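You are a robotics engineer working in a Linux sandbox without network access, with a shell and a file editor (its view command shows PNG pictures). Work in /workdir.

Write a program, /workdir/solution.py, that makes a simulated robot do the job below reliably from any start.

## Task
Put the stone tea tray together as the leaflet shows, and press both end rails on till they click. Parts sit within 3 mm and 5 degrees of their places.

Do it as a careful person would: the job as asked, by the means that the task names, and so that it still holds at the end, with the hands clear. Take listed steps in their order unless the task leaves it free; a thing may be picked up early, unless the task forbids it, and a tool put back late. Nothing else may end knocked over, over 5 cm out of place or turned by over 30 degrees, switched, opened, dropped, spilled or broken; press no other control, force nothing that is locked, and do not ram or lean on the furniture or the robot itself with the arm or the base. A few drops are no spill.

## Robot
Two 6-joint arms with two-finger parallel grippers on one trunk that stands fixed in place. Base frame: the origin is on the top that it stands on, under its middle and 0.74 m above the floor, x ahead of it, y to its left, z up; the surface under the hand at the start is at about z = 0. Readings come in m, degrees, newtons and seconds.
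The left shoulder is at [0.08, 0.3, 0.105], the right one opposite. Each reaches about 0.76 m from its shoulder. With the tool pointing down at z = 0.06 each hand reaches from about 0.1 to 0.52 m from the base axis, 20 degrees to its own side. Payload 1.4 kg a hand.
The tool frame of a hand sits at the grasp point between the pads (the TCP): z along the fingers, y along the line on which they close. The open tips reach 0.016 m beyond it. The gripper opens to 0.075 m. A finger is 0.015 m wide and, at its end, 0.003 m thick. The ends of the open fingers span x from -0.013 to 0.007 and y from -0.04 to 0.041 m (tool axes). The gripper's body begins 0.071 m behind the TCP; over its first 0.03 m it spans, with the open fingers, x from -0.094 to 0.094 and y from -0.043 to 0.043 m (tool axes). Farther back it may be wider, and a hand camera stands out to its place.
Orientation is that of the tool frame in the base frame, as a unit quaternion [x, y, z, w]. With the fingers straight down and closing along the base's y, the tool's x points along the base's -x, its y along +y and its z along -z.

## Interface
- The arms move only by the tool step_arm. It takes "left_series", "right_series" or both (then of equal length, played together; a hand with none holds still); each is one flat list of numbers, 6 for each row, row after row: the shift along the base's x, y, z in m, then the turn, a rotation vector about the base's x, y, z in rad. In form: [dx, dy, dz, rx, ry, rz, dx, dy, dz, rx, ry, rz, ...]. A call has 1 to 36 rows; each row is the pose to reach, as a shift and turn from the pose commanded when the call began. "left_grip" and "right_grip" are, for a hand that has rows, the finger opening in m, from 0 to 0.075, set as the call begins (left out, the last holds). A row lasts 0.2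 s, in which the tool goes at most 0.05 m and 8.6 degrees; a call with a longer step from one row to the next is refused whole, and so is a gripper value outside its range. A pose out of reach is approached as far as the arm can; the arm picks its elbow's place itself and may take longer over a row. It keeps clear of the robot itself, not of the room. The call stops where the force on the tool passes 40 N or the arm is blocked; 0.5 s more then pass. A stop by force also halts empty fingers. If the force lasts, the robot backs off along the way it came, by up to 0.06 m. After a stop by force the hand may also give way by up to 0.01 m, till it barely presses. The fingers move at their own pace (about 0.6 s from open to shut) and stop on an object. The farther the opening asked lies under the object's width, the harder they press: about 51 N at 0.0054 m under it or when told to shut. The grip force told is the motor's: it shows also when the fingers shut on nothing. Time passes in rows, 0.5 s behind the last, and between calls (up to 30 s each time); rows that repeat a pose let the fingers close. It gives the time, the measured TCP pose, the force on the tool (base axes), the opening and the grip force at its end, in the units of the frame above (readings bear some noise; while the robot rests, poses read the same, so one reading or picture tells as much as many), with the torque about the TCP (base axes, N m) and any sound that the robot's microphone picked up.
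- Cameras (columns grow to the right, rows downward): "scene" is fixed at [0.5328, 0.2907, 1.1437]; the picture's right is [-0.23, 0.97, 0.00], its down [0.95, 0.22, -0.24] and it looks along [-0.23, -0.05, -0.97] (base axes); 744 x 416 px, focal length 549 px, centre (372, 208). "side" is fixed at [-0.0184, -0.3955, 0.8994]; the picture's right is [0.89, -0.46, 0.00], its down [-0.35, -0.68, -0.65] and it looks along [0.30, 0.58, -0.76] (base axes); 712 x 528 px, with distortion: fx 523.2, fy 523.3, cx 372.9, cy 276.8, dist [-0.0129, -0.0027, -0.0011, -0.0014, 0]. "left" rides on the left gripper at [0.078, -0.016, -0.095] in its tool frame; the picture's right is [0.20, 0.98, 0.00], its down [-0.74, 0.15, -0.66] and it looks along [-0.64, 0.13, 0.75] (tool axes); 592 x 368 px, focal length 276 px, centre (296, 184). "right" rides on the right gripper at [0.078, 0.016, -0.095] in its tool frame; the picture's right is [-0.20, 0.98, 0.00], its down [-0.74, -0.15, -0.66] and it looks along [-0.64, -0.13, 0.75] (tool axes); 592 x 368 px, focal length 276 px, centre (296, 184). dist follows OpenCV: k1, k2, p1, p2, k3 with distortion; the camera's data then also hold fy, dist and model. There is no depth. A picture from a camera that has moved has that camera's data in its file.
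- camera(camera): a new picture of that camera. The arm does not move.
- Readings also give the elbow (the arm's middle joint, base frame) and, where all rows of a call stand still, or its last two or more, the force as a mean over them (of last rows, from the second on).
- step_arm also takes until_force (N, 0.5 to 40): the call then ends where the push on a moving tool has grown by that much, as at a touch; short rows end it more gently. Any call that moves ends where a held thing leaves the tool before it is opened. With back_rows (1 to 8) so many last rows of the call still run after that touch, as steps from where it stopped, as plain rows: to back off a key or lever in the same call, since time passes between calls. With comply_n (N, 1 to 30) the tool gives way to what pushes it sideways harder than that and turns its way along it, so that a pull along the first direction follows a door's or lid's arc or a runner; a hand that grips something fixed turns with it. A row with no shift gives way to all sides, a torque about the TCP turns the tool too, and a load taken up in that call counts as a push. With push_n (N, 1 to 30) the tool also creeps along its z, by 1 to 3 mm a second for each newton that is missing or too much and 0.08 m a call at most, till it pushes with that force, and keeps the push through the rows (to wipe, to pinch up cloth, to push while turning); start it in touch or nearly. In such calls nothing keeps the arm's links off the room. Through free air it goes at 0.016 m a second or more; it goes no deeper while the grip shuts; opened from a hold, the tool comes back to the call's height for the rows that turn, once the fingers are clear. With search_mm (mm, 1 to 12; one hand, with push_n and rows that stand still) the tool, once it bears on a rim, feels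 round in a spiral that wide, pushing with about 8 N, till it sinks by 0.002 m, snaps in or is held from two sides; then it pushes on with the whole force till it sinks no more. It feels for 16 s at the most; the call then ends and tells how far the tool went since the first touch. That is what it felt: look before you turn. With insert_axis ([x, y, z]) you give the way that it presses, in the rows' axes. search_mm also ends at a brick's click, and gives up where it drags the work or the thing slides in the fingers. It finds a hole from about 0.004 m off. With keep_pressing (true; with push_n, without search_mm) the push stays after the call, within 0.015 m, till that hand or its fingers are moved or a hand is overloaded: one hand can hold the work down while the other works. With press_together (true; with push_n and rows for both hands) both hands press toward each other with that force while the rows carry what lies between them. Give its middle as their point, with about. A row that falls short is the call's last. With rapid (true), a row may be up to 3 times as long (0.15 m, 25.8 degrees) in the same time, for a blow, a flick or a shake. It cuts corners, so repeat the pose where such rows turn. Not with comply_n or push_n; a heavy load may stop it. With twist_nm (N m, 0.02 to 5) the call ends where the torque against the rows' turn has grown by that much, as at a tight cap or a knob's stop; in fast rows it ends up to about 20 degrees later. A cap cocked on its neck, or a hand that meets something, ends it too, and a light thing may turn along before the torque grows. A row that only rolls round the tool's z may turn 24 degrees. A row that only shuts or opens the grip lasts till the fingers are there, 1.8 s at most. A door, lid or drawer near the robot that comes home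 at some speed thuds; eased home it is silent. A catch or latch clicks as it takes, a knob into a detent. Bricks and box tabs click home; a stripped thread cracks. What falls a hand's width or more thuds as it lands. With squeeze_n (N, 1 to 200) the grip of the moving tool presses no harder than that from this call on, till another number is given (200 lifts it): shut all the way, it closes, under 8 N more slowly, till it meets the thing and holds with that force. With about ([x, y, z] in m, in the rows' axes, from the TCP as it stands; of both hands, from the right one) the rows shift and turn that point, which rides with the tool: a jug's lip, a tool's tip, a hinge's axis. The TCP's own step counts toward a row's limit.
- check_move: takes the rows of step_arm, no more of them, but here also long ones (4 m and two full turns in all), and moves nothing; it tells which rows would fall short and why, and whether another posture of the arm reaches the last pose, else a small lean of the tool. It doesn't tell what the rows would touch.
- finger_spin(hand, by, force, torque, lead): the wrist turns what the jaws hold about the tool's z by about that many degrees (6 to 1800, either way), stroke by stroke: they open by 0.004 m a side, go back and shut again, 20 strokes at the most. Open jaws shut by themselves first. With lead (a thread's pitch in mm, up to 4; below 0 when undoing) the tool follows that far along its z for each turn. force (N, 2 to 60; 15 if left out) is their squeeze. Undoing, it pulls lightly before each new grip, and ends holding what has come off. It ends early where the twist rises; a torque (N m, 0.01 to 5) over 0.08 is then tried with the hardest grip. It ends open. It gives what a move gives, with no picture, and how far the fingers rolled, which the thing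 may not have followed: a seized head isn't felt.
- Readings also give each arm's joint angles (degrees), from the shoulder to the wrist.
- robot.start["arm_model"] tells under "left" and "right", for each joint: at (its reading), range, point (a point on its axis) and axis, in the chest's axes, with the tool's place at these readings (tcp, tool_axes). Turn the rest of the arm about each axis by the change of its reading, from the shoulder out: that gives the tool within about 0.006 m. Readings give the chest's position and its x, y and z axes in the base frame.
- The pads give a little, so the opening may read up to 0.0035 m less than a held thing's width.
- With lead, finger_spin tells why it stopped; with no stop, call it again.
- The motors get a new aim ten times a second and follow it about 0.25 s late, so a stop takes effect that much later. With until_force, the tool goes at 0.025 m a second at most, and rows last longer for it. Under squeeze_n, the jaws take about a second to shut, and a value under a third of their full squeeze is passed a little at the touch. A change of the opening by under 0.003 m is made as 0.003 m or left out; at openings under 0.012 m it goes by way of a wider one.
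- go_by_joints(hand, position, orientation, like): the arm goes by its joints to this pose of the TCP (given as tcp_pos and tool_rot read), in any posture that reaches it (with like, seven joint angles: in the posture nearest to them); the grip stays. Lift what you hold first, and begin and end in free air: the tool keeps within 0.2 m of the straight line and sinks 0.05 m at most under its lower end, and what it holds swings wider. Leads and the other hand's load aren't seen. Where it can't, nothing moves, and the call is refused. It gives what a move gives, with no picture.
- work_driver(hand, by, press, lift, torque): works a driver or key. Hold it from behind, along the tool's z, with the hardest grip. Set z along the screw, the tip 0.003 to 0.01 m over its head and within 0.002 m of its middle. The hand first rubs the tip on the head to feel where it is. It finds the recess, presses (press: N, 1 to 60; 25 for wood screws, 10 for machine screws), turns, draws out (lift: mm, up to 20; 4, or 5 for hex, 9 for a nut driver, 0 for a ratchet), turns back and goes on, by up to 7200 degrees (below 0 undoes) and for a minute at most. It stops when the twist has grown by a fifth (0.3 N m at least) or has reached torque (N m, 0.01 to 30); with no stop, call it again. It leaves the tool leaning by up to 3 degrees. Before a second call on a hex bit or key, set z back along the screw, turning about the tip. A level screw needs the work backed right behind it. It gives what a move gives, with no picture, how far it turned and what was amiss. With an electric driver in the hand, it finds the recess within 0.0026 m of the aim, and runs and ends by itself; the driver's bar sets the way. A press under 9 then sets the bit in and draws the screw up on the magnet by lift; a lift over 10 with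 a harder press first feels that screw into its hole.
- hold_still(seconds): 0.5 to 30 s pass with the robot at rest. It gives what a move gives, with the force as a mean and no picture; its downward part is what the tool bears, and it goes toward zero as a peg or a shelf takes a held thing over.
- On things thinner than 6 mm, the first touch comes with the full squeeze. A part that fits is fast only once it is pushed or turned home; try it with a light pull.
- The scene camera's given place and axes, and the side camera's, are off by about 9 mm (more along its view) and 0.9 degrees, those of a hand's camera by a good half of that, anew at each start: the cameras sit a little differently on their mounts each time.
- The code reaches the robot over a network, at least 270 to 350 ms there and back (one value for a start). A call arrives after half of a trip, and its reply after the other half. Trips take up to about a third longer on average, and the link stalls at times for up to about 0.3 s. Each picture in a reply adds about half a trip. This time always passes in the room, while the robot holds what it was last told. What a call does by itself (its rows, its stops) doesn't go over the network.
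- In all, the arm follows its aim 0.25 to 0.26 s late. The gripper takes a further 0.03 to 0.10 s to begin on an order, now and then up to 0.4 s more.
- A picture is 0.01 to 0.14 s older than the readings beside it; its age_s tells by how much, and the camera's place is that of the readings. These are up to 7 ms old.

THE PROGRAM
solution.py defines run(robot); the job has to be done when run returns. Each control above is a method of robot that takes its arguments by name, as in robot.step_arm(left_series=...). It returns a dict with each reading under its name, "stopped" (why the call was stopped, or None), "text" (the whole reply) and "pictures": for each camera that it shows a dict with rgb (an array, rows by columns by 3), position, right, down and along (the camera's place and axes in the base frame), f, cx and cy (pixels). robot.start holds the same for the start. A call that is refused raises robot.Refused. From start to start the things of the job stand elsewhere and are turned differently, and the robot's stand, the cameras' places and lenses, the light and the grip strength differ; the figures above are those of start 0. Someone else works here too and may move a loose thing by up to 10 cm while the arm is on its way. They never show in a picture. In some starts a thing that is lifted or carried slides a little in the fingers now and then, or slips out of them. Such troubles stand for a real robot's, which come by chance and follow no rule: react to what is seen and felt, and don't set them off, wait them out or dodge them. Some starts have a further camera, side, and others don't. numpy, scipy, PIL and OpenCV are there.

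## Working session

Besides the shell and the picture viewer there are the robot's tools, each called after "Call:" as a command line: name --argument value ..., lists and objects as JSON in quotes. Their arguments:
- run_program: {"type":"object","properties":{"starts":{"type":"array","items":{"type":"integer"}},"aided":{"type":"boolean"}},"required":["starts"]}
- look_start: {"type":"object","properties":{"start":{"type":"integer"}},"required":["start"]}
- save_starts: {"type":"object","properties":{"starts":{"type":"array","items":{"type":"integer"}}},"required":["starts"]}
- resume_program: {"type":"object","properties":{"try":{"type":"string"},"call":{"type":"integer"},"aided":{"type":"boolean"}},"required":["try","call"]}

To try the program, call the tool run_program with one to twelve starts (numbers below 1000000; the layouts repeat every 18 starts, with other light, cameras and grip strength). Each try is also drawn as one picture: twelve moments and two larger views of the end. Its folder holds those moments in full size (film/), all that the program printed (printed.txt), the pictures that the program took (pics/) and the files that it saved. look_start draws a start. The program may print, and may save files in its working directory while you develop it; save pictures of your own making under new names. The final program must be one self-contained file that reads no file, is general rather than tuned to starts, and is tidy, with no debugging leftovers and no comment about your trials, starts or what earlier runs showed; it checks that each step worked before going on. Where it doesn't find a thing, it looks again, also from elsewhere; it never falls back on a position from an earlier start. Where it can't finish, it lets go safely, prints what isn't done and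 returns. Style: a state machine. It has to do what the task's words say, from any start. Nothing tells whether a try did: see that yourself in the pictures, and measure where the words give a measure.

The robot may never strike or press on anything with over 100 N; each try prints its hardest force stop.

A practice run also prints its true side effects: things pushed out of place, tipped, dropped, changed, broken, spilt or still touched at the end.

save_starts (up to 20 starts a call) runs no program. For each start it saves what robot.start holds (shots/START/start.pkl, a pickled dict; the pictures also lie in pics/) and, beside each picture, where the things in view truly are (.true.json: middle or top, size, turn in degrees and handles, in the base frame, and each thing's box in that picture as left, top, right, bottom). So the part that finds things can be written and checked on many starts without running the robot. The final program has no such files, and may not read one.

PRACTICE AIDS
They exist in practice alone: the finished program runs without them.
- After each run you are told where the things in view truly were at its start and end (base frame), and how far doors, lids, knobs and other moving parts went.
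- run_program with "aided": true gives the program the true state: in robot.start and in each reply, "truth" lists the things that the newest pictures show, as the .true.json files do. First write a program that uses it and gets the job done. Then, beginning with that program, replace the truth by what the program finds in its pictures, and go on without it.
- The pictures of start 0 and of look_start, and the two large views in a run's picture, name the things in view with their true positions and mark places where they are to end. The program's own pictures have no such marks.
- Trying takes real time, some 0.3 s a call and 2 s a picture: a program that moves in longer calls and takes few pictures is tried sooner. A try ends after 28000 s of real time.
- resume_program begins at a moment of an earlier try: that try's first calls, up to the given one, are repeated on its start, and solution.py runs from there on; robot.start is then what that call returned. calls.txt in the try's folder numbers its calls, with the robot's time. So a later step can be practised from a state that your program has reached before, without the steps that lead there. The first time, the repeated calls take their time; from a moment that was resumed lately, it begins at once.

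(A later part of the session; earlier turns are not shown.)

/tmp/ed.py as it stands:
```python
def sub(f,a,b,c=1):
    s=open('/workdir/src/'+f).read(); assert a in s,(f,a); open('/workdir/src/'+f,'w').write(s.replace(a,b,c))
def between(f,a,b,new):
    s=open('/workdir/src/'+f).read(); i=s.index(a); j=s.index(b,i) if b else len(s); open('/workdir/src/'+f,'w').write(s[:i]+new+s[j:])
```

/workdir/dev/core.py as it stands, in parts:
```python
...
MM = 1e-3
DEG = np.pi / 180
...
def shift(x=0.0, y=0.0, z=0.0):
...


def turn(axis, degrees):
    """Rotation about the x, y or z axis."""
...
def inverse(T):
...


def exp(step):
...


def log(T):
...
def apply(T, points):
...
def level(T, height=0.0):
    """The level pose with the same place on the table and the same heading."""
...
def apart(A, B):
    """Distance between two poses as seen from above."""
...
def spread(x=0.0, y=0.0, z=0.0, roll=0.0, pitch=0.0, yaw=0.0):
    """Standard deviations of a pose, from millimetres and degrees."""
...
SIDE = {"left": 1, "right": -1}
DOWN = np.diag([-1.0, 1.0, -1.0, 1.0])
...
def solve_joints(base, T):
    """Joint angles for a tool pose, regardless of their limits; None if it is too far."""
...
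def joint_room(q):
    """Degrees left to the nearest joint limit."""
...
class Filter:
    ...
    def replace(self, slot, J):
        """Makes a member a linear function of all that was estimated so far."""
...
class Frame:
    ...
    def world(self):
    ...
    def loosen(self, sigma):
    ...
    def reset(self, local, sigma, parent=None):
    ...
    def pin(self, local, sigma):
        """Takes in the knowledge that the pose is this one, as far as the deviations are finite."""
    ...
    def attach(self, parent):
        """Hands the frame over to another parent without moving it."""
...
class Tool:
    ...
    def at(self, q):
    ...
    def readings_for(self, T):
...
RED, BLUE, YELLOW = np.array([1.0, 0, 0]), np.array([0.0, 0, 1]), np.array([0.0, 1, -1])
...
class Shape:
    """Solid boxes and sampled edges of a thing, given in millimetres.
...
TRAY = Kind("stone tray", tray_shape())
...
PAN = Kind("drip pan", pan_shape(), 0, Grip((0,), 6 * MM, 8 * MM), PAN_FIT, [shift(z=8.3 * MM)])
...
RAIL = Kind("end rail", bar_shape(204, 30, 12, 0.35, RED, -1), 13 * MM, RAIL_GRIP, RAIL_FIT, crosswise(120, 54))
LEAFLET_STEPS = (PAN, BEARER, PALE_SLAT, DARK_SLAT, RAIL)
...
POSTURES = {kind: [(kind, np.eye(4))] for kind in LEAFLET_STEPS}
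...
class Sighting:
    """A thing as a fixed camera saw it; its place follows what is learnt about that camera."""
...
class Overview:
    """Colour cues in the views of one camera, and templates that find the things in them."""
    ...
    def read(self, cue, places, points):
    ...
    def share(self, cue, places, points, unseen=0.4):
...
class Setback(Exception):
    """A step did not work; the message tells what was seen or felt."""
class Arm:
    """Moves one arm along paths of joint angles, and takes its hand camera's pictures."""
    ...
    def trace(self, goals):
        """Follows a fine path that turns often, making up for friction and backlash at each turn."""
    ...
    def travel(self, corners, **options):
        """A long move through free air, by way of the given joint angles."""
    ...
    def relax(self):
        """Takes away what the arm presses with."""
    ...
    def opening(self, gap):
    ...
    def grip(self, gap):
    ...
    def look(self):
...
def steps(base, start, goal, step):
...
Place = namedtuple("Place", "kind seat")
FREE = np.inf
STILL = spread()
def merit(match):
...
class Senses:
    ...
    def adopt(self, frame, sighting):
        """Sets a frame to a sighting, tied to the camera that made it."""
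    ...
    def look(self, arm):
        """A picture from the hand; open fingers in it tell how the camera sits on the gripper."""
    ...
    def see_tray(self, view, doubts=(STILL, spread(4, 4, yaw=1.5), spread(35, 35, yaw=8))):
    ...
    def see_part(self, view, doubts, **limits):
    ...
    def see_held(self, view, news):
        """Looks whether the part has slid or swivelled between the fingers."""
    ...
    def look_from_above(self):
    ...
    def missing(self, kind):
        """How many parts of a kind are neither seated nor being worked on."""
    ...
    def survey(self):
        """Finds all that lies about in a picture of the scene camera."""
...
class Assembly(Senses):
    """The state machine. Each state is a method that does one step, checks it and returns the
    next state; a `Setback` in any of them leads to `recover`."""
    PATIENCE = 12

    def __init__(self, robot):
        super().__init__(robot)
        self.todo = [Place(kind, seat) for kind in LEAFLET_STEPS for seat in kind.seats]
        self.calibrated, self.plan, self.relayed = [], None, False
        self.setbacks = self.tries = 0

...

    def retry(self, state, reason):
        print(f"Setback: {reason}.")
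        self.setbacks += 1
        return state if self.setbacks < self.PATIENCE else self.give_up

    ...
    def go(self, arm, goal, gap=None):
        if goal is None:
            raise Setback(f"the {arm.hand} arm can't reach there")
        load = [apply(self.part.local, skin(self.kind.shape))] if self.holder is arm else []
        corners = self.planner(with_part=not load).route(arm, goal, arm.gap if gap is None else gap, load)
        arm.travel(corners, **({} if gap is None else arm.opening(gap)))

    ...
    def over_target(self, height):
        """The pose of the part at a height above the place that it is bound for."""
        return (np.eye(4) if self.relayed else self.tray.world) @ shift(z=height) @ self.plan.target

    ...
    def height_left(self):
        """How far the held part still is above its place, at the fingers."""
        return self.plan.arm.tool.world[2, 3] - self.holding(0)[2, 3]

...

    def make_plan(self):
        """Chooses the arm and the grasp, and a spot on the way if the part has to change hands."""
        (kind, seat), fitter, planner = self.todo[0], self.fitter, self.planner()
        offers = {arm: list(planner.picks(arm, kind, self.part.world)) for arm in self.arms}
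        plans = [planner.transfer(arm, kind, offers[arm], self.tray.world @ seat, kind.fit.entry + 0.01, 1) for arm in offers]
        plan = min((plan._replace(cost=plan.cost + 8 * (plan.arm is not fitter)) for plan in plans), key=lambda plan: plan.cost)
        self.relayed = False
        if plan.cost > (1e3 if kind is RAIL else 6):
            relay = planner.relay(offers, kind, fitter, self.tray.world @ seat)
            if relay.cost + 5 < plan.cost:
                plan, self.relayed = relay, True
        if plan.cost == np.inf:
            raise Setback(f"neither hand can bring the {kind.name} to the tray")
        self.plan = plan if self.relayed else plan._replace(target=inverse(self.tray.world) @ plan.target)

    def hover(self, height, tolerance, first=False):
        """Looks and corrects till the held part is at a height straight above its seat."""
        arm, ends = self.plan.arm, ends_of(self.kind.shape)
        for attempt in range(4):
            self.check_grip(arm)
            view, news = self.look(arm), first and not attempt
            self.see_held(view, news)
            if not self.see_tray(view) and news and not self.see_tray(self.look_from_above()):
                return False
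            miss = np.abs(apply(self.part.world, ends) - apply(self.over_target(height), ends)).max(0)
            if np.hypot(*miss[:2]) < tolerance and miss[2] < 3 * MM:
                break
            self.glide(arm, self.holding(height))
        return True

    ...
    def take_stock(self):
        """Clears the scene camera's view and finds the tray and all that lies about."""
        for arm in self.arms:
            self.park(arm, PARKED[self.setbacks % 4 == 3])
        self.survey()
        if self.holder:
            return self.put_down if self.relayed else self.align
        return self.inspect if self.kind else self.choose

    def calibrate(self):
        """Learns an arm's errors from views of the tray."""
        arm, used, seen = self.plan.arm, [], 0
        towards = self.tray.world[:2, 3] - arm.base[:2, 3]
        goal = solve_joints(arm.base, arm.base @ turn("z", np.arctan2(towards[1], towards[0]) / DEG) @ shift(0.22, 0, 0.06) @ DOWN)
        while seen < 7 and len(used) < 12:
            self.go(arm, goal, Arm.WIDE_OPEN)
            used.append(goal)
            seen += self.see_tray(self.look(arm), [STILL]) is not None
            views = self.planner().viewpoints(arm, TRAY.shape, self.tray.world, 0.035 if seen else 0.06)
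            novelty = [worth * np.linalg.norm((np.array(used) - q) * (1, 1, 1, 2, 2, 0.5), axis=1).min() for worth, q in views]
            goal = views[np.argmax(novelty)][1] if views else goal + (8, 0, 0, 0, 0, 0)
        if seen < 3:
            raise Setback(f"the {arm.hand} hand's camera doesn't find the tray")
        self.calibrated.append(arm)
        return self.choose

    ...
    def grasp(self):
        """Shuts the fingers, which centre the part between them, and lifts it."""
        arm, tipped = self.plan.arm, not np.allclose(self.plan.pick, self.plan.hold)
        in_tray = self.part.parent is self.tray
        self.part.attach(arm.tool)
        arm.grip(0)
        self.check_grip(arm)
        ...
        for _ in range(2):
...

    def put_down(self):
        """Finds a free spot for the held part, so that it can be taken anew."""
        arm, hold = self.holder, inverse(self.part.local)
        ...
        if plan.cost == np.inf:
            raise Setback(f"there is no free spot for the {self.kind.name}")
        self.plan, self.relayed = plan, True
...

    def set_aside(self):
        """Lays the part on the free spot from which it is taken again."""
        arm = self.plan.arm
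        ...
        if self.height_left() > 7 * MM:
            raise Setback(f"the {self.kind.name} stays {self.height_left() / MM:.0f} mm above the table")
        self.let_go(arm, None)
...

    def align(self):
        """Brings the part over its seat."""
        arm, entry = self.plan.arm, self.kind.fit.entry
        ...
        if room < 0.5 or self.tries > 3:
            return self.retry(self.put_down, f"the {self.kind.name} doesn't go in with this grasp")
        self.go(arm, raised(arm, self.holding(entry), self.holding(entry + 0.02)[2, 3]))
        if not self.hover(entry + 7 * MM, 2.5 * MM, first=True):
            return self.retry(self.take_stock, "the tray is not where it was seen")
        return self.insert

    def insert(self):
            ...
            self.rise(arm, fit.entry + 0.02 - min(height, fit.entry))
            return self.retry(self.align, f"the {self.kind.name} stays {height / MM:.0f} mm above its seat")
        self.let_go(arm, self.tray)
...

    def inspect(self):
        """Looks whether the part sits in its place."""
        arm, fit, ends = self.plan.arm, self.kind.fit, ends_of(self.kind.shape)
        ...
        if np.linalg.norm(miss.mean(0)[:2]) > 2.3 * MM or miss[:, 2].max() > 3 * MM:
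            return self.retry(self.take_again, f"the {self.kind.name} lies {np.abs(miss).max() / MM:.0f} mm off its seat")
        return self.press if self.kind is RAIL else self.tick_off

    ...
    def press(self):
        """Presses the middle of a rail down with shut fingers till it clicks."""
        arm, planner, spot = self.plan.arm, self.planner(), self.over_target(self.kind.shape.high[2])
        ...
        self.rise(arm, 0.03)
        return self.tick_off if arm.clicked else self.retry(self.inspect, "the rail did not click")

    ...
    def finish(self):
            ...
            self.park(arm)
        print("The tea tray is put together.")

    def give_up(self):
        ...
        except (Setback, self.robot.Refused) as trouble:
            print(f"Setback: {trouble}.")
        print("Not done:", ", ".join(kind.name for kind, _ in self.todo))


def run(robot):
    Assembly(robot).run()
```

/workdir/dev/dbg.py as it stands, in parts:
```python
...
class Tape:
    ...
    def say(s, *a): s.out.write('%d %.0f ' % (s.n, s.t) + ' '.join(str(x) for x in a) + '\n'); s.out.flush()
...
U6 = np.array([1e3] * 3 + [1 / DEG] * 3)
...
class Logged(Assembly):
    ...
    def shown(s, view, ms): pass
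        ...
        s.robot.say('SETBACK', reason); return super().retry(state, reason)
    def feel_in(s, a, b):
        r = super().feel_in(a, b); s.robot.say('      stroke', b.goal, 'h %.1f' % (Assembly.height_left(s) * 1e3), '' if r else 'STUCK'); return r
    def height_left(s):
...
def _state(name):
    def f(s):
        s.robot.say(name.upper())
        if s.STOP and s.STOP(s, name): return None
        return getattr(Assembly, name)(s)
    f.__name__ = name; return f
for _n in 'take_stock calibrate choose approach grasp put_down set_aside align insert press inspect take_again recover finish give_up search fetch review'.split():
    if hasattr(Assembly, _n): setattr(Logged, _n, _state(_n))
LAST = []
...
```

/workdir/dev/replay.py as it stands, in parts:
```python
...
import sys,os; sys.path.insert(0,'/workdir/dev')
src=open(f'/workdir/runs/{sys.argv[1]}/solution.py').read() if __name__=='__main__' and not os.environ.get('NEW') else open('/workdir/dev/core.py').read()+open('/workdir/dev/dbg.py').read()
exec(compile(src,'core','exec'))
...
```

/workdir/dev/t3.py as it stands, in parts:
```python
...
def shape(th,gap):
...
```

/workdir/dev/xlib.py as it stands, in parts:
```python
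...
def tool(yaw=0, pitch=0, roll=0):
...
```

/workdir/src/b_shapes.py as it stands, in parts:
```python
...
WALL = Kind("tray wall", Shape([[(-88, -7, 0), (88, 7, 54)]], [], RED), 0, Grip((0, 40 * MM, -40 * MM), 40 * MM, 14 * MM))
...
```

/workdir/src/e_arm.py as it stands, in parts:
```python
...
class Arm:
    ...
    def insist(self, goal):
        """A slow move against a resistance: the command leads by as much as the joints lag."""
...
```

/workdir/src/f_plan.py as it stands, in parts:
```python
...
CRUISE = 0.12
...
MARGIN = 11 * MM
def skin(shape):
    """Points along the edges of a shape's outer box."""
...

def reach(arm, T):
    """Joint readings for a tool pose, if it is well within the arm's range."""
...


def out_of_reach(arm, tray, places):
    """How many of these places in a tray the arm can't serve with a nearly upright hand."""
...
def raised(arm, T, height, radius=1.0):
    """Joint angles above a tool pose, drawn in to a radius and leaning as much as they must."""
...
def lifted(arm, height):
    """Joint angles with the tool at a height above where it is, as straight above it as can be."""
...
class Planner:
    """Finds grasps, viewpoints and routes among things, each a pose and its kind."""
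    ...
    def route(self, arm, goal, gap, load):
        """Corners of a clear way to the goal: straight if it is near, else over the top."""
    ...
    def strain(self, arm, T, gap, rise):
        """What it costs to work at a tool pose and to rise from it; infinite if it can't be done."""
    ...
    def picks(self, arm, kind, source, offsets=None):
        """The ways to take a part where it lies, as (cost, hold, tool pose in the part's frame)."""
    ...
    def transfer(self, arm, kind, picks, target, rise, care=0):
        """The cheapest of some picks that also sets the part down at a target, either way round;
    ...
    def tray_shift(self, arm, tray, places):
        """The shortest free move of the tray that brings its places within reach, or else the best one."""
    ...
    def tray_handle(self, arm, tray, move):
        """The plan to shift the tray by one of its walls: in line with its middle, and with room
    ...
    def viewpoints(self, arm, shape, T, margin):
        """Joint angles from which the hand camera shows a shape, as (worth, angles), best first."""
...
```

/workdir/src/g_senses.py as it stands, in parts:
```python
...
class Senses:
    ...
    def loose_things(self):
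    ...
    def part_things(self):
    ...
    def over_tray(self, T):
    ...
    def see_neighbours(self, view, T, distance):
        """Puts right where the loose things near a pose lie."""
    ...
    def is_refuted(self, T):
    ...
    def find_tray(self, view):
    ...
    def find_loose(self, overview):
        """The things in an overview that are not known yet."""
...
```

```bash
cd /workdir; cat > src/h_job.py <<'EOF'


# ---------------------------------------------------------------- the job

DRAWN_IN = np.array([0, -15.7, 96.3, 84.4, 0, 0])
PARKED = (np.array([140, 25, 57, 82, 0, 0]), np.array([100, -15.7, 96.3, 84.4, 0, 0]))
PATCH = Shape([[(-140, -70, 0), (140, 70, 50)]], [], BLUE)
PATCHES = [shift(x, y) @ turn("z", 90) for y in (0.45, 0.15, -0.15, -0.45) for x in (0.22, 0.42)]


def ends_of(shape):
    return np.array([(shape.low[0], 0, 0), (shape.high[0], 0, 0)])


class Hands(Senses):
    """The moves and checks that the states of the job share."""

    def __init__(self, robot):
        super().__init__(robot)
        self.plan, self.relayed = None, False

    @property
    def fitter(self):
        return min(self.arms, key=lambda arm: apart(self.tray.world, arm.base))

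    def nearest_arm(self, T):
        free = [arm for arm in self.arms if arm is not self.holder]
        return min(free, key=lambda arm: apart(T, arm.base) - 0.1 * (arm is self.fitter))

    def go(self, arm, goal, gap=None):
        if goal is None:
            raise Setback(f"the {arm.hand} arm can't reach there")
        load = [apply(self.part.local, skin(self.kind.shape))] if self.holder is arm else []
        corners = self.planner(with_part=not load).route(arm, goal, arm.gap if gap is None else gap, load)
        arm.travel(corners, **({} if gap is None else arm.opening(gap)))

    @staticmethod
    def joints_for(arm, T):
        goal = arm.tool.readings_for(T)
        if joint_room(goal) < -1.5:
            raise Setback(f"the {arm.hand} arm can't reach there")
        return goal

    def glide(self, arm, T, **options):
        arm.glide(self.joints_for(arm, T), **options)

    @staticmethod
    def rise(arm, height):
        arm.glide(lifted(arm, arm.tool.world[2, 3] + height))

    @staticmethod
    def park(arm, where=PARKED[0]):
        goal = where * (SIDE[arm.hand], 1, 1, 1, 1, 1)
        if np.abs(arm.tool.q - goal).max() > 3:
            swings = [DRAWN_IN + (swing, 0, 0, 0, 0, 0) for swing in (arm.tool.q[0], 100 * SIDE[arm.hand])]
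            arm.travel([lifted(arm, CRUISE), *swings, goal])

    def make_way_for(self, arm):
        for other in self.arms:
            if other is not arm:
                self.park(other)

    def view_of(self, arm, shape, T, skip=0):
        """Goes where the hand camera shows a shape well, with the wrist not turned far."""
        near = raised(arm, level(T) @ DOWN, 0.06, 0.4)
        near = arm.tool.q if near is None or apart(arm.tool.world, T) < 0.12 else near * (1, 1, 1, 1, 1, 0)
        views = self.planner(with_part=True).viewpoints(arm, shape, T, 0.025)
        views.sort(key=lambda view: -view[0] / (1 + np.abs(view[1] - near).max() / 150))
        if not views:
            return None
        self.make_way_for(arm)
        self.go(arm, views[skip % len(views)][1], Arm.WIDE_OPEN)
        return self.look(arm)

    def straddle(self, arm, kind, frame, pick, see):
        """Sets the open fingers round a thing, looking and correcting on the way."""
        above = shift(z=kind.shape.high[2] - kind.grip.depth + 0.012)
        self.go(arm, arm.tool.readings_for(frame() @ above @ pick), kind.grip.width + MARGIN)
        for lift, tolerance in ((above, 3 * MM), (np.eye(4), 2.5 * MM)):
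            for attempt in range(4):
                if attempt or lift is not above:
                    self.glide(arm, frame() @ lift @ pick)
                if not see(self.look(arm)):
                    raise Setback(f"the {kind.name} is not under the hand")
                miss = np.linalg.norm((frame() @ lift @ pick - arm.tool.world)[:3, 3])
                if miss < tolerance:
                    break
            if miss > 2 * tolerance:
                raise Setback(f"the hand stays {miss / MM:.0f} mm from its place at the {kind.name}")

    @staticmethod
    def gripping(arm, kind):
        return abs(arm.gap - kind.grip.width + 1 * MM) < 2.5 * MM

    def check_grip(self, arm, kind):
        if not self.gripping(arm, kind):
            raise Setback(f"the fingers read {arm.gap / MM:.0f} mm, so they don't hold the {kind.name}")

    def let_go(self, arm, parent):
        arm.relax()
        self.part.attach(parent)
        arm.grip(self.kind.grip.width + 8 * MM)
        self.rise(arm, 0.03)

    def over_target(self, height):
        """The pose of the part at a height above the place that it is bound for."""
        return (np.eye(4) if self.relayed else self.tray.world) @ shift(z=height) @ self.plan.target

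    def holding(self, height):
        return self.over_target(height) @ inverse(self.part.local)

    def height_left(self):
        """How far the held part still is above its place, at the fingers."""
        return self.plan.arm.tool.world[2, 3] - self.holding(0)[2, 3]

    def off_target(self, height):
        """How far the ends of the part lie from where they would be at a height above its place."""
        ends = ends_of(self.kind.shape)
        return apply(self.part.world, ends) - apply(self.over_target(height), ends)

    def near_seat(self, beside, above):
        miss = self.off_target(0)
        return not self.relayed and np.abs(miss[:, :2]).max() < beside and miss[:, 2].max() < above

    def hover(self, height, tolerance):
        """Looks and corrects till the held part is at a height straight above its seat."""
        arm = self.plan.arm
        for attempt in range(4):
            self.check_grip(arm, self.kind)
            view = self.look(arm)
            self.see_held(view, not attempt)
            if not self.see_tray(view) and not attempt and not self.see_tray(self.look_from_above()):
                return False
            miss = np.abs(self.off_target(height)).max(0)
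            if np.hypot(*miss[:2]) < tolerance and miss[2] < 3 * MM:
                break
            self.glide(arm, self.holding(height))
        return True

    def feel_in(self, before, stroke, scale):
        """Makes one stroke, with its waves scaled; tells whether the part followed."""
        arm, lead = self.plan.arm, np.copysign(1, self.plan.hold[0, 3])
        end, goals = lead * (self.kind.shape.high[0] - 7 * MM), []
        widths, periods = np.transpose([stroke.along, stroke.across, stroke.about])
        for row, (low, high, outward) in enumerate(np.linspace(before.goal, stroke.goal, stroke.rows + 1) * MM):
            along, across, about = scale * widths * np.sin(2 * np.pi * row / periods)
            T = shift(end + lead * outward, 0, low) @ exp(spread(along, across, yaw=about))
            T = T @ turn("y", (high - low) / (2 * end) / DEG) @ shift(-end)
            T = self.over_target(0) @ T @ inverse(self.part.local)
            goals.append(self.joints_for(arm, T))
        arm.trace(np.vstack([steps(arm.base, arm.tool.q, goals[0], 4 * MM), *goals[1:]]))
        return arm.tool.world[2, 3] - T[2, 3] < 4.5 * MM


class Assembly(Hands):
    """The state machine. Each state is a method that does one step, checks it and returns the
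    next state; a `Setback` in any of them leads to `recover`."""
    MOST_SETBACKS, MOST_STEPS, MOST_PULLS = 12, 150, 4

    def __init__(self, robot):
        super().__init__(robot)
        self.todo = [Place(kind, seat) for kind in LEAFLET_STEPS for seat in kind.seats]
        self.calibrated, self.lost = [], None
        self.setbacks = self.steps = self.tries = self.pulls = 0

    def run(self):
        state = self.take_stock
        while state:
            try:
                state = state()
            except (Setback, self.robot.Refused) as trouble:
                state = self.retry(self.recover, trouble)
            self.steps += 1
            if state and (self.setbacks >= self.MOST_SETBACKS or self.steps >= self.MOST_STEPS):
                state = self.give_up()

    def retry(self, state, reason):
        print(f"Setback: {reason}.")
        self.setbacks += 1
        return state

    # ---- finding things

    def take_stock(self):
        """Clears the scene camera's view and finds the tray and all that lies about."""
        for arm in self.arms:
            self.park(arm, PARKED[self.setbacks % 4 == 3])
        self.survey()
        if not self.tray_known:
            return self.search
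        if self.holder:
            return self.carry
        return self.inspect if self.kind else self.choose

    def calibrate(self):
        """Learns an arm's errors from views of the tray."""
        arm = next(arm for arm in (self.fitter, *self.arms) if arm not in self.calibrated)
        towards, used, seen = (self.tray.world - arm.base)[:2, 3], [], 0
        bearing = turn("z", np.arctan2(towards[1], towards[0]) / DEG)
        goal = solve_joints(arm.base, arm.base @ bearing @ shift(0.22, 0, 0.06) @ DOWN)
        self.make_way_for(arm)
        while seen < 7 and len(used) < 12:
            self.go(arm, goal, Arm.WIDE_OPEN)
            used.append(goal)
            seen += self.see_tray(self.look(arm), [STILL]) is not None
            views = self.planner().viewpoints(arm, TRAY.shape, self.tray.world, 0.035 if seen else 0.06)
            novelty = [worth * np.linalg.norm((np.array(used) - q) * (1, 1, 1, 2, 2, 0.5), axis=1).min()
                       for worth, q in views]
            goal = views[np.argmax(novelty)][1] if views else goal + (8, 0, 0, 0, 0, 0)
        if seen < 3 and (arm is self.fitter or not self.setbacks):
            raise Setback(f"the {arm.hand} hand's camera doesn't find the tray")
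        self.calibrated.append(arm)
        return self.choose

    def choose(self):
        """Chooses the part for the leaflet's next step: one that was lost, or the nearest."""
        if not self.todo:
            return self.finish
        if len(self.calibrated) < len(self.arms):
            return self.calibrate
        kind = self.todo[0].kind
        things = [thing for thing in self.loose if thing.kind is kind and not self.is_refuted(thing.pose)]
        if len(things) < (1 if self.lost is None else self.missing(kind)):
            return self.search
        near = self.fitter.base if self.lost is None else self.lost
        thing = min(things, key=lambda thing: apart(thing.pose, near) - 0.5 * min(thing.score, 0.6))
        self.loose.remove(thing)
        self.adopt(self.part, thing)
        self.kind = kind
        return self.examine

    def search(self):
        """Looks with the hands for what the scene camera doesn't show: round the place where a
        part was lost, then all over the table."""
        kind = self.todo[0].kind if self.tray_known else TRAY
        if kind is not TRAY and self.lost is not None:
            for skip in (0, 9, 25):
                view = self.view_of(self.nearest_arm(self.lost), PATCH, level(self.lost), skip + self.setbacks)
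                thing = view and self.comb(view, kind, self.lost)
                if thing:
                    self.adopt(self.part, thing)
                    self.kind = kind
                    return self.examine
        for patch in PATCHES:
            view = self.view_of(self.nearest_arm(patch), PATCH, patch, self.setbacks)
            if view and kind is TRAY:
                self.find_tray(view)
                if self.tray_known:
                    return self.carry if self.holder else self.choose
            elif view:
                found = [Sighting(kind, thing.pose, thing.score) for thing in self.find_loose(Overview(view))
                         if thing.kind is kind and not self.is_refuted(thing.pose)]
                if found:
                    self.loose, self.lost = self.loose + found, found[0].pose
                    return self.choose
        self.refuted, self.lost = [], self.lost if self.setbacks % 2 else None
        raise Setback(f"a {kind.name} is not in sight")

    def examine(self):
        """Looks at the part from close by: where exactly it lies, and on which side."""
        arm, seen_at, verdict = self.nearest_arm(self.part.world), self.part.world, None
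        for skip in (0, 6, 14):
            view = self.view_of(arm, self.kind.shape, self.part.world, skip + 3 * self.setbacks)
            if view is None:
                break
            if self.over_tray(self.part.world):
                self.see_tray(view)
            before, (verdict, worth) = verdict, self.recognise(view)
            if verdict is not None and (verdict == before or verdict == 0 and worth > 0.8):
                self.kind, offset = POSTURES[self.kind][verdict]
                self.part.move(offset)
                self.see_neighbours(view, self.part.world, 0.06)
                return self.plan_move
            if verdict is None and before is None and skip:
                break
        self.refuted.append(seen_at)
        raise Setback(f"no {self.kind.name} lies where one was seen")

    # ---- getting hold of a part

    def plan_move(self):
        """Chooses the arm and the grasp, and a spot on the way if the part has to change hands."""
        kind, fitter, planner, source = self.kind, self.fitter, self.planner(), self.part.world
        if self.pulls < self.MOST_PULLS and out_of_reach(fitter, self.tray.world, self.todo):
            return self.draw_tray
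        if kind.upright is not None:
            raise Setback(f"the {kind.name} has fallen over")
        seat = self.tray.world @ self.todo[0].seat
        offers = {arm: planner.picks(arm, kind, source) for arm in self.arms}
        plans = [planner.transfer(arm, kind, offers[arm], seat, kind.fit.entry + 0.01, 1) for arm in self.arms]
        plans = [plan._replace(cost=plan.cost + 8 * (plan.arm is not fitter)) for plan in plans]
        plan, self.relayed = min(plans, key=lambda plan: plan.cost), False
        if plan.cost > (1e3 if kind is RAIL or self.over_tray(source) else 6):
            if not any(offers.values()) and kind.grip.spare:
                offers = {arm: planner.picks(arm, kind, source, kind.grip.spare) for arm in self.arms}
            relay = planner.relay(offers, kind, fitter, seat)
            if relay.cost + 5 < plan.cost:
                plan, self.relayed = relay, True
        if plan.cost == np.inf:
            raise Setback(f"neither hand can bring the {kind.name} to the tray")
        self.plan = plan if self.relayed else plan._replace(target=inverse(self.tray.world) @ plan.target)
        return self.approach

    def draw_tray(self):
        """Shifts the tray a little by one of its walls, so that all its seats come within reach."""
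        arm, self.pulls = self.fitter, self.pulls + 1
        move = Planner(self.loose_things() + self.part_things()).tray_shift(arm, self.tray.world, self.todo)
        plan = None if move is None else self.planner(with_part=True).tray_handle(arm, self.tray.world, move)
        if plan is None or plan.cost == np.inf:
            return self.plan_move
        self.make_way_for(arm)
        self.straddle(arm, WALL, lambda: self.tray.world @ plan.hold, plan.pick, self.see_tray)
        arm.grip(0)
        self.check_grip(arm, WALL)
        self.tray.attach(arm.tool)
        try:
            arm.insist(self.joints_for(arm, plan.target @ arm.tool.world))
            arm.relax()
        finally:
            self.tray.attach(None)
            self.tray.reset(level(self.tray.world), spread(6, 6, 3, 0.3, 0.3, 4))
            arm.grip(WALL.grip.width + 8 * MM)
        self.rise(arm, 0.03)
        self.kind = None
        return self.take_stock

    def approach(self):
        """Sets the open fingers round the part."""
        self.make_way_for(self.plan.arm)
        self.straddle(self.plan.arm, self.kind, lambda: self.part.world, self.plan.pick,
                      lambda view: self.see_part(view, (STILL, spread(8, 3, yaw=2)), enough=0.45, good=0.8))
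        return self.grasp

    def grasp(self):
        """Shuts the fingers, which centre the part between them, and lifts it."""
        arm, rolled = self.plan.arm, not np.allclose(self.plan.pick, self.plan.hold)
        in_place, source = self.kind is PAN and self.near_seat(8 * MM, 3 * MM), self.part.world
        self.part.attach(arm.tool)
        arm.grip(0)
        self.check_grip(arm, self.kind)
        self.part.loosen(spread(0.6, 10, 2 if rolled else 0.5, 20, 0.3, 10))
        for _ in range(2):
            self.part.pin(inverse(self.plan.hold), spread(FREE, 0.4, FREE, 0.7, FREE, 0.3))
        self.tries, self.lost = 0, None
        if in_place:
            return self.centre
        self.rise(arm, 0.025 + self.over_tray(source) * max(0, TRAY.shape.high[2] - source[2, 3]))
        self.check_grip(arm, self.kind)
        return self.set_aside if self.relayed else self.align

    def carry(self):
        """Goes on with a part that is still held."""
        return self.put_down if self.relayed else self.align

    def put_down(self):
        """Finds a free spot for the held part, so that it can be taken anew."""
        arm, hold, planner = self.holder, inverse(self.part.local), self.planner()
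        for seat in (self.tray.world @ self.todo[0].seat, None):
            plan = planner.relay({arm: [(0, hold, hold)]}, self.kind, arm if seat is None else self.fitter, seat)
            if plan.cost < np.inf:
                self.plan, self.relayed = plan, True
                return self.set_aside
        raise Setback(f"there is no free spot for the {self.kind.name}")

    def set_aside(self):
        """Lays the part on the free spot from which it is taken again."""
        arm = self.plan.arm
        self.go(arm, arm.tool.readings_for(self.holding(0.03)))
        self.check_grip(arm, self.kind)
        self.see_held(self.look(arm), True)
        self.glide(arm, self.holding(-3 * MM))
        if self.height_left() > 7 * MM:
            raise Setback(f"the {self.kind.name} stays {self.height_left() / MM:.0f} mm above the table")
        self.let_go(arm, None)
        self.adopt(self.part, Sighting(self.kind, level(self.part.world, self.kind.rest)))
        return self.examine

    # ---- putting it in

    def align(self):
        """Brings the part over its seat."""
        arm, entry = self.plan.arm, self.kind.fit.entry
        room = min(joint_room(arm.tool.readings_for(self.holding(height))) for height in (0, entry + 7 * MM))
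        self.tries += 1
        if room < 0.5 or self.tries > 3:
            return self.retry(self.put_down, f"the {self.kind.name} doesn't go in with this grasp")
        self.go(arm, raised(arm, self.holding(entry), self.holding(entry + 0.02)[2, 3]))
        if not self.hover(entry + 7 * MM, 2.5 * MM):
            return self.retry(self.take_stock, "the tray is not where it was seen")
        return self.insert

    def insert(self):
        """Feels the part into its seat, the wider the more often that has failed, and lets go of it."""
        arm, fit = self.plan.arm, self.kind.fit
        if all(self.feel_in(*pair, 0.75 + 0.25 * self.tries) for pair in zip(fit.strokes, fit.strokes[1:])):
            self.glide(arm, self.holding(-4 * MM), step=4 * MM)
        self.tray.loosen(spread(0.3, 0.3, yaw=0.07))
        self.check_grip(arm, self.kind)
        height = self.height_left()
        if height > 5.5 * MM:
            arm.relax()
            self.rise(arm, fit.entry + 0.02 - min(height, fit.entry))
            return self.retry(self.align, f"the {self.kind.name} stays {height / MM:.0f} mm above its seat")
        if self.kind is PAN:
            return self.centre
        self.let_go(arm, self.tray)
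        return self.inspect

    def centre(self):
        """Sets the pan down anew till it lies in the middle of its play, and lets go of it."""
        arm, aim = self.plan.arm, np.zeros(2)
        for attempt in range(5):
            view = self.look(arm)
            self.see_held(view, True)
            self.see_tray(view)
            miss = self.off_target(0).mean(0)[:2]
            if np.linalg.norm(miss) < 1 * MM:
                break
            aim -= 0.6 * miss * (attempt > 0)
            for height in (9 * MM, -2 * MM):
                self.glide(arm, shift(*aim) @ self.holding(height), step=4 * MM)
            self.check_grip(arm, self.kind)
        self.let_go(arm, self.tray)
        return self.inspect

    def inspect(self):
        """Looks whether the part sits in its place."""
        arm, fit = self.plan.arm, self.kind.fit
        play = 0.4 + fit.play / MM / 2
        self.part.reset(shift(z=fit.rest) @ self.plan.target, spread(play, play, 0.4, 0.5, 0.15, play / 3), self.tray)
        doubts = (STILL, spread(3, 2, 6, 1.5, 3, 1), spread(6, 8, 10, 3, 5, 4))
        for skip in (0, 7, 20):
            view = self.view_of(arm, self.kind.shape, self.part.world, skip + self.setbacks)
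            if view and self.see_tray(view) and self.see_part(view, doubts, enough=0.5, good=0.72):
                break
        else:
            self.part.attach(None)
            self.lost = self.part.world
            raise Setback(f"the {self.kind.name} is not seen in its seat")
        miss = self.off_target(fit.rest)
        if np.linalg.norm(miss.mean(0)[:2]) > 2.1 * MM or miss[:, 2].max() > 3 * MM:
            return self.retry(self.plan_move, f"the {self.kind.name} lies {np.abs(miss).max() / MM:.0f} mm off its seat")
        return self.press if self.kind is RAIL else self.tick_off

    def press(self):
        """Presses the middle of a rail down with shut fingers till it clicks."""
        arm, planner, spot = self.plan.arm, self.planner(), self.over_target(self.kind.shape.high[2])
        T = min(fingertips_on(spot), key=lambda T: planner.strain(arm, T, 0, 0.03) + 66 * (1 + T[2, 2]))
        self.go(arm, arm.tool.readings_for(shift(z=0.02) @ T), 0)
        for depth in (0.045, 0.075):
            if not arm.clicked:
                arm.play([*steps(arm.base, arm.aim, self.joints_for(arm, shift(z=-depth) @ T), 6 * MM)])
        arm.relax()
        self.rise(arm, 0.03)
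        return self.tick_off if arm.clicked else self.retry(self.inspect, "the rail did not click")

    def tick_off(self):
        """Notes the step as done; after trouble, other things may lie elsewhere."""
        state = self.take_stock if self.setbacks and len(self.todo) > 1 else self.choose
        self.seated.append(self.todo.pop(0))
        self.kind, self.lost, self.refuted, self.setbacks, self.steps = None, None, [], 0, 0
        for arm in self.arms:
            arm.clicked = False
        return state

    # ---- trouble, and the end

    def recover(self):
        """Takes the hands out of the work, and notes where a part has left them."""
        arm = self.holder
        if arm and not self.gripping(arm, self.kind):
            self.lost = self.part.world
            self.part.attach(self.tray if self.kind.fit and self.near_seat(6 * MM, self.kind.fit.entry + 0.01) else None)
            arm.grip(self.kind.grip.width + 8 * MM)
        if self.part.parent is None:
            self.kind = None
        for arm in self.arms:
            if arm.tool.world[2, 3] < CRUISE - 0.02:
                arm.relax()
                self.rise(arm, 0.03)
        return self.take_stock

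    def finish(self):
        for arm in self.arms:
            self.park(arm)
        print("The tea tray is put together.")

    def lay_down(self):
        """Lowers a held part till it touches something, and lets go of it."""
        arm = self.holder
        floor = arm.tool.readings_for(shift(z=-self.part.world[2, 3]) @ arm.tool.world)
        if floor is not None:
            arm.play([*steps(arm.base, arm.aim, floor, 5 * MM)], until_force=12)
            self.let_go(arm, None)

    def give_up(self):
        """Lays down what is held, takes the hands away and tells what is left to do."""
        for step in (lambda: self.holder and self.put_down()(), lambda: self.holder and self.lay_down(),
                     *(lambda arm=arm: self.park(arm) for arm in self.arms)):
            try:
                step()
            except (Setback, self.robot.Refused) as trouble:
                print(f"Setback: {trouble}.")
        print("Not done:", ", ".join(kind.name for kind, _ in self.todo) or "parking the arms")


def run(robot):
    Assembly(robot).run()
EOF
cat > /tmp/e3.py <<'EOF'
exec(open('/tmp/ed.py').read())
sub('f_plan.py','''def reach(arm, T):''','''def fingertips_on(spot):
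    """Tool poses with the tips of the shut fingers on a spot."""
    return [spot @ turn("z", yaw) @ turn("y", -lean) @ DOWN @ shift(z=-16 * MM)
            for lean in (0, 8, 16, 24) for yaw in range(0, 360, 30)]


def reach(arm, T):''')
s=open('/workdir/dev/dbg.py').read()
i=s.index('    def make_plan(s'); j=s.index('    def retry(s')
s=s[:i]+'''    def say_plan(s):
        p = s.plan
        s.robot.say('   plan', s.kind.name, p.arm.hand, 'cost %.1f' % p.cost, 'relay' * s.relayed, 'lean %.0f' % (np.arccos(min(1, -p.hold[2, 2])) / DEG), 'off %.0f' % abs(p.hold[0, 3] * 1e3), 'roll %.0f' % (np.linalg.norm(log(inverse(p.hold) @ p.pick)[3:]) / DEG), 'at', (s.part.world[:3, 3] * 1e3).round())
    def recognise(s, view):
        global LAST; LAST = []; s.trial = LAST
        r = super().recognise(view); s.robot.say('   recognise', r[0], '%.2f' % r[1], ' '.join('%.2f' % merit(m) for _, m in s.trial)); return r
    def comb(s, view, kind, T):
        global LAST; r = super().comb(view, kind, T); ms = [e for e in LAST if e[0].shape is kind.shape and not e[0].on_table]
        s.robot.say('   comb', None if r is None else (log(r.pose) * U6).round(), len(ms), ' '.join('%.2f' % v for v in sorted((merit(m) for _, m in ms), reverse=True)[:8])); s.shown(view, ms); return r
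    def off_target(s, h):
        m = super().off_target(h)
        if sys._getframe(1).f_code.co_name in ('centre', 'inspect'): s.robot.say('   off', (m.mean(0) * 1e3).round(1), 'ends z', (m[:, 2] * 1e3).round(1))
        return m
'''+s[j:]
s=s.replace("def feel_in(s, a, b):\n        r = super().feel_in(a, b)","def feel_in(s, a, b, c):\n        r = super().feel_in(a, b, c)")
s=s.replace("        s.robot.say(name.upper())\n","        s.robot.say(name.upper())\n        if name == 'approach': s.say_plan()\n")
s=s.replace("'take_stock calibrate choose approach grasp put_down set_aside align insert press inspect take_again recover finish give_up search fetch review'","'take_stock calibrate choose search examine plan_move draw_tray nudge approach grasp hand_over put_down set_aside align insert centre press inspect recover finish give_up'")
s=s.replace("def run(robot):",'''_insist = Arm.insist
def _logged_insist(a, goal):
    follow = a.follow
    def f(path, **k):
        follow(path, **k); a.robot.say('      insist left', ((a.tool.at(goal) - a.tool.world)[:3, 3] * 1e3).round(1), 'lead', (a.aim - a.tool.q).round(1), 'q', a.tool.q.round(), a.reply[a.hand + '_force'], a.gap)
    a.follow = f
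    try: _insist(a, goal)
    finally: del a.follow
Arm.insist = _logged_insist
def run(robot):''')
open('/workdir/dev/dbg.py','w').write(s)
EOF
python3 /tmp/e3.py; echo "Logged.STOP = staticmethod(lambda s, name: s.setbacks > 2 or len(s.seated) >= 1)" > /tmp/stop1.py; dev/build.sh dev/dbg.py /tmp/stop1.py; python3 -c "
import sys; sys.path.insert(0,'.'); import solution"; python3 -m pyflakes dev/core.py 2>&1 | head
```

```text
python3.13: No module named pyflakes
```

Call:
run_program --starts '[4,6]' --aided true

```text
start 4: the program ran to its end; ended at 305 s after 115 calls; force stops 0; side effects: none; picture: runs/026_start4/film.png
truly, at the start (base frame, m): stone tea tray middle [0.408, 0.098, 0.027], turned -8.0 degrees; drip pan middle [0.386, 0.345, 0.01], turned 4.0 degrees; notched bearer middle [0.392, 0.468, 0.01], turned -86.0 degrees; notched bearer middle [0.328, 0.538, 0.01], turned 109.0 degrees; pale slat middle [0.397, -0.147, 0.007], turned -4.0 degrees; dark slat middle [0.366, -0.244, 0.007], turned -5.0 degrees; pale slat middle [0.399, -0.061, 0.007], turned -4.0 degrees; pale slat middle [0.397, -0.448, 0.007], turned 152.0 degrees; pale slat middle [0.392, -0.195, 0.007], turned 1.0 degrees; dark slat middle [0.443, -0.296, 0.007], turned -1.0 degrees; pale slat middle [0.451, -0.354, 0.007], turned 2.0 degrees; end rail middle [0.22, 0.189, 0.015], turned 2.0 degrees; end rail middle [0.145, 0.123, 0.012], turned 172.0 degrees; rail block middle [0.22, 0.189, 0.007], turned -88.0 degrees; rail block middle [0.215, -0.055, 0.007], turned -90.0 degrees; tea tray leaflet middle [0.684, 0.065, 0.133], turned -91.0 degrees
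truly, at the end (base frame, m): stone tea tray middle [0.356, 0.109, 0.027], turned -7.0 degrees; drip pan middle [0.358, 0.108, 0.018], turned -7.0 degrees; notched bearer middle [0.392, 0.468, 0.01], turned -86.0 degrees; notched bearer middle [0.328, 0.538, 0.01], turned 109.0 degrees; pale slat middle [0.397, -0.147, 0.007], turned -4.0 degrees; dark slat middle [0.366, -0.244, 0.007], turned -5.0 degrees; pale slat middle [0.399, -0.061, 0.007], turned -4.0 degrees; pale slat middle [0.397, -0.448, 0.007], turned 152.0 degrees; pale slat middle [0.392, -0.195, 0.007], turned 1.0 degrees; dark slat middle [0.443, -0.296, 0.007], turned -1.0 degrees; pale slat middle [0.451, -0.354, 0.007], turned 2.0 degrees; end rail middle [0.21, 0.191, 0.015], turned -9.0 degrees; end rail middle [0.145, 0.123, 0.012], turned 172.0 degrees; rail block middle [0.211, 0.191, 0.007], turned -97.0 degrees; rail block middle [0.215, -0.055, 0.007], turned -90.0 degrees; tea tray leaflet middle [0.684, 0.065, 0.133], turned -91.0 degrees

start 6: the program ran to its end; ended at 291 s after 101 calls; force stops 0; side effects: none; picture: runs/026_start6/film.png
truly, at the start (base frame, m): stone tea tray middle [0.409, -0.203, 0.027], turned 5.0 degrees; drip pan middle [0.395, 0.036, 0.01], turned -2.0 degrees; notched bearer middle [0.502, 0.263, 0.01], turned -79.0 degrees; notched bearer middle [0.338, 0.192, 0.01], turned -87.0 degrees; pale slat middle [0.423, -0.582, 0.007], turned 2.0 degrees; dark slat middle [0.371, -0.536, 0.007], turned -4.0 degrees; pale slat middle [0.355, -0.402, 0.007], turned 31.0 degrees; pale slat middle [0.47, -0.712, 0.007], turned -25.0 degrees; pale slat middle [0.386, -0.498, 0.007], turned 0.0 degrees; dark slat middle [0.148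, -0.608, 0.007], turned 107.0 degrees; pale slat middle [0.343, -0.623, 0.007], turned 1.0 degrees; end rail middle [0.162, -0.115, 0.015], turned 15.0 degrees; end rail middle [0.182, -0.367, 0.015], turned -8.0 degrees; rail block middle [0.182, -0.367, 0.007], turned -98.0 degrees
truly, at the end (base frame, m): stone tea tray middle [0.362, -0.178, 0.027], turned 3.0 degrees; drip pan middle [0.365, -0.178, 0.018], turned 3.0 degrees; notched bearer middle [0.502, 0.263, 0.01], turned -79.0 degrees; notched bearer middle [0.338, 0.192, 0.01], turned -87.0 degrees; pale slat middle [0.423, -0.582, 0.007], turned 2.0 degrees; dark slat middle [0.371, -0.536, 0.007], turned -4.0 degrees; pale slat middle [0.355, -0.402, 0.007], turned 31.0 degrees; pale slat middle [0.47, -0.712, 0.007], turned -25.0 degrees; pale slat middle [0.386, -0.498, 0.007], turned 0.0 degrees; dark slat middle [0.148, -0.608, 0.007], turned 107.0 degrees; pale slat middle [0.343, -0.623, 0.007], turned 1.0 degrees; end rail middle [0.162, -0.115, 0.015], turned 15.0 degrees; end rail middle [0.182, -0.367, 0.015], turned -8.0 degrees; rail block middle [0.162, -0.115, 0.007], turned -75.0 degrees; rail block middle [0.182, -0.367, 0.007], turned -98.0 degrees; tea tray leaflet middle [0.682, -0.308, 0.133], turned -89.0 degrees
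Setback: the right hand's camera doesn't find the tray.
```

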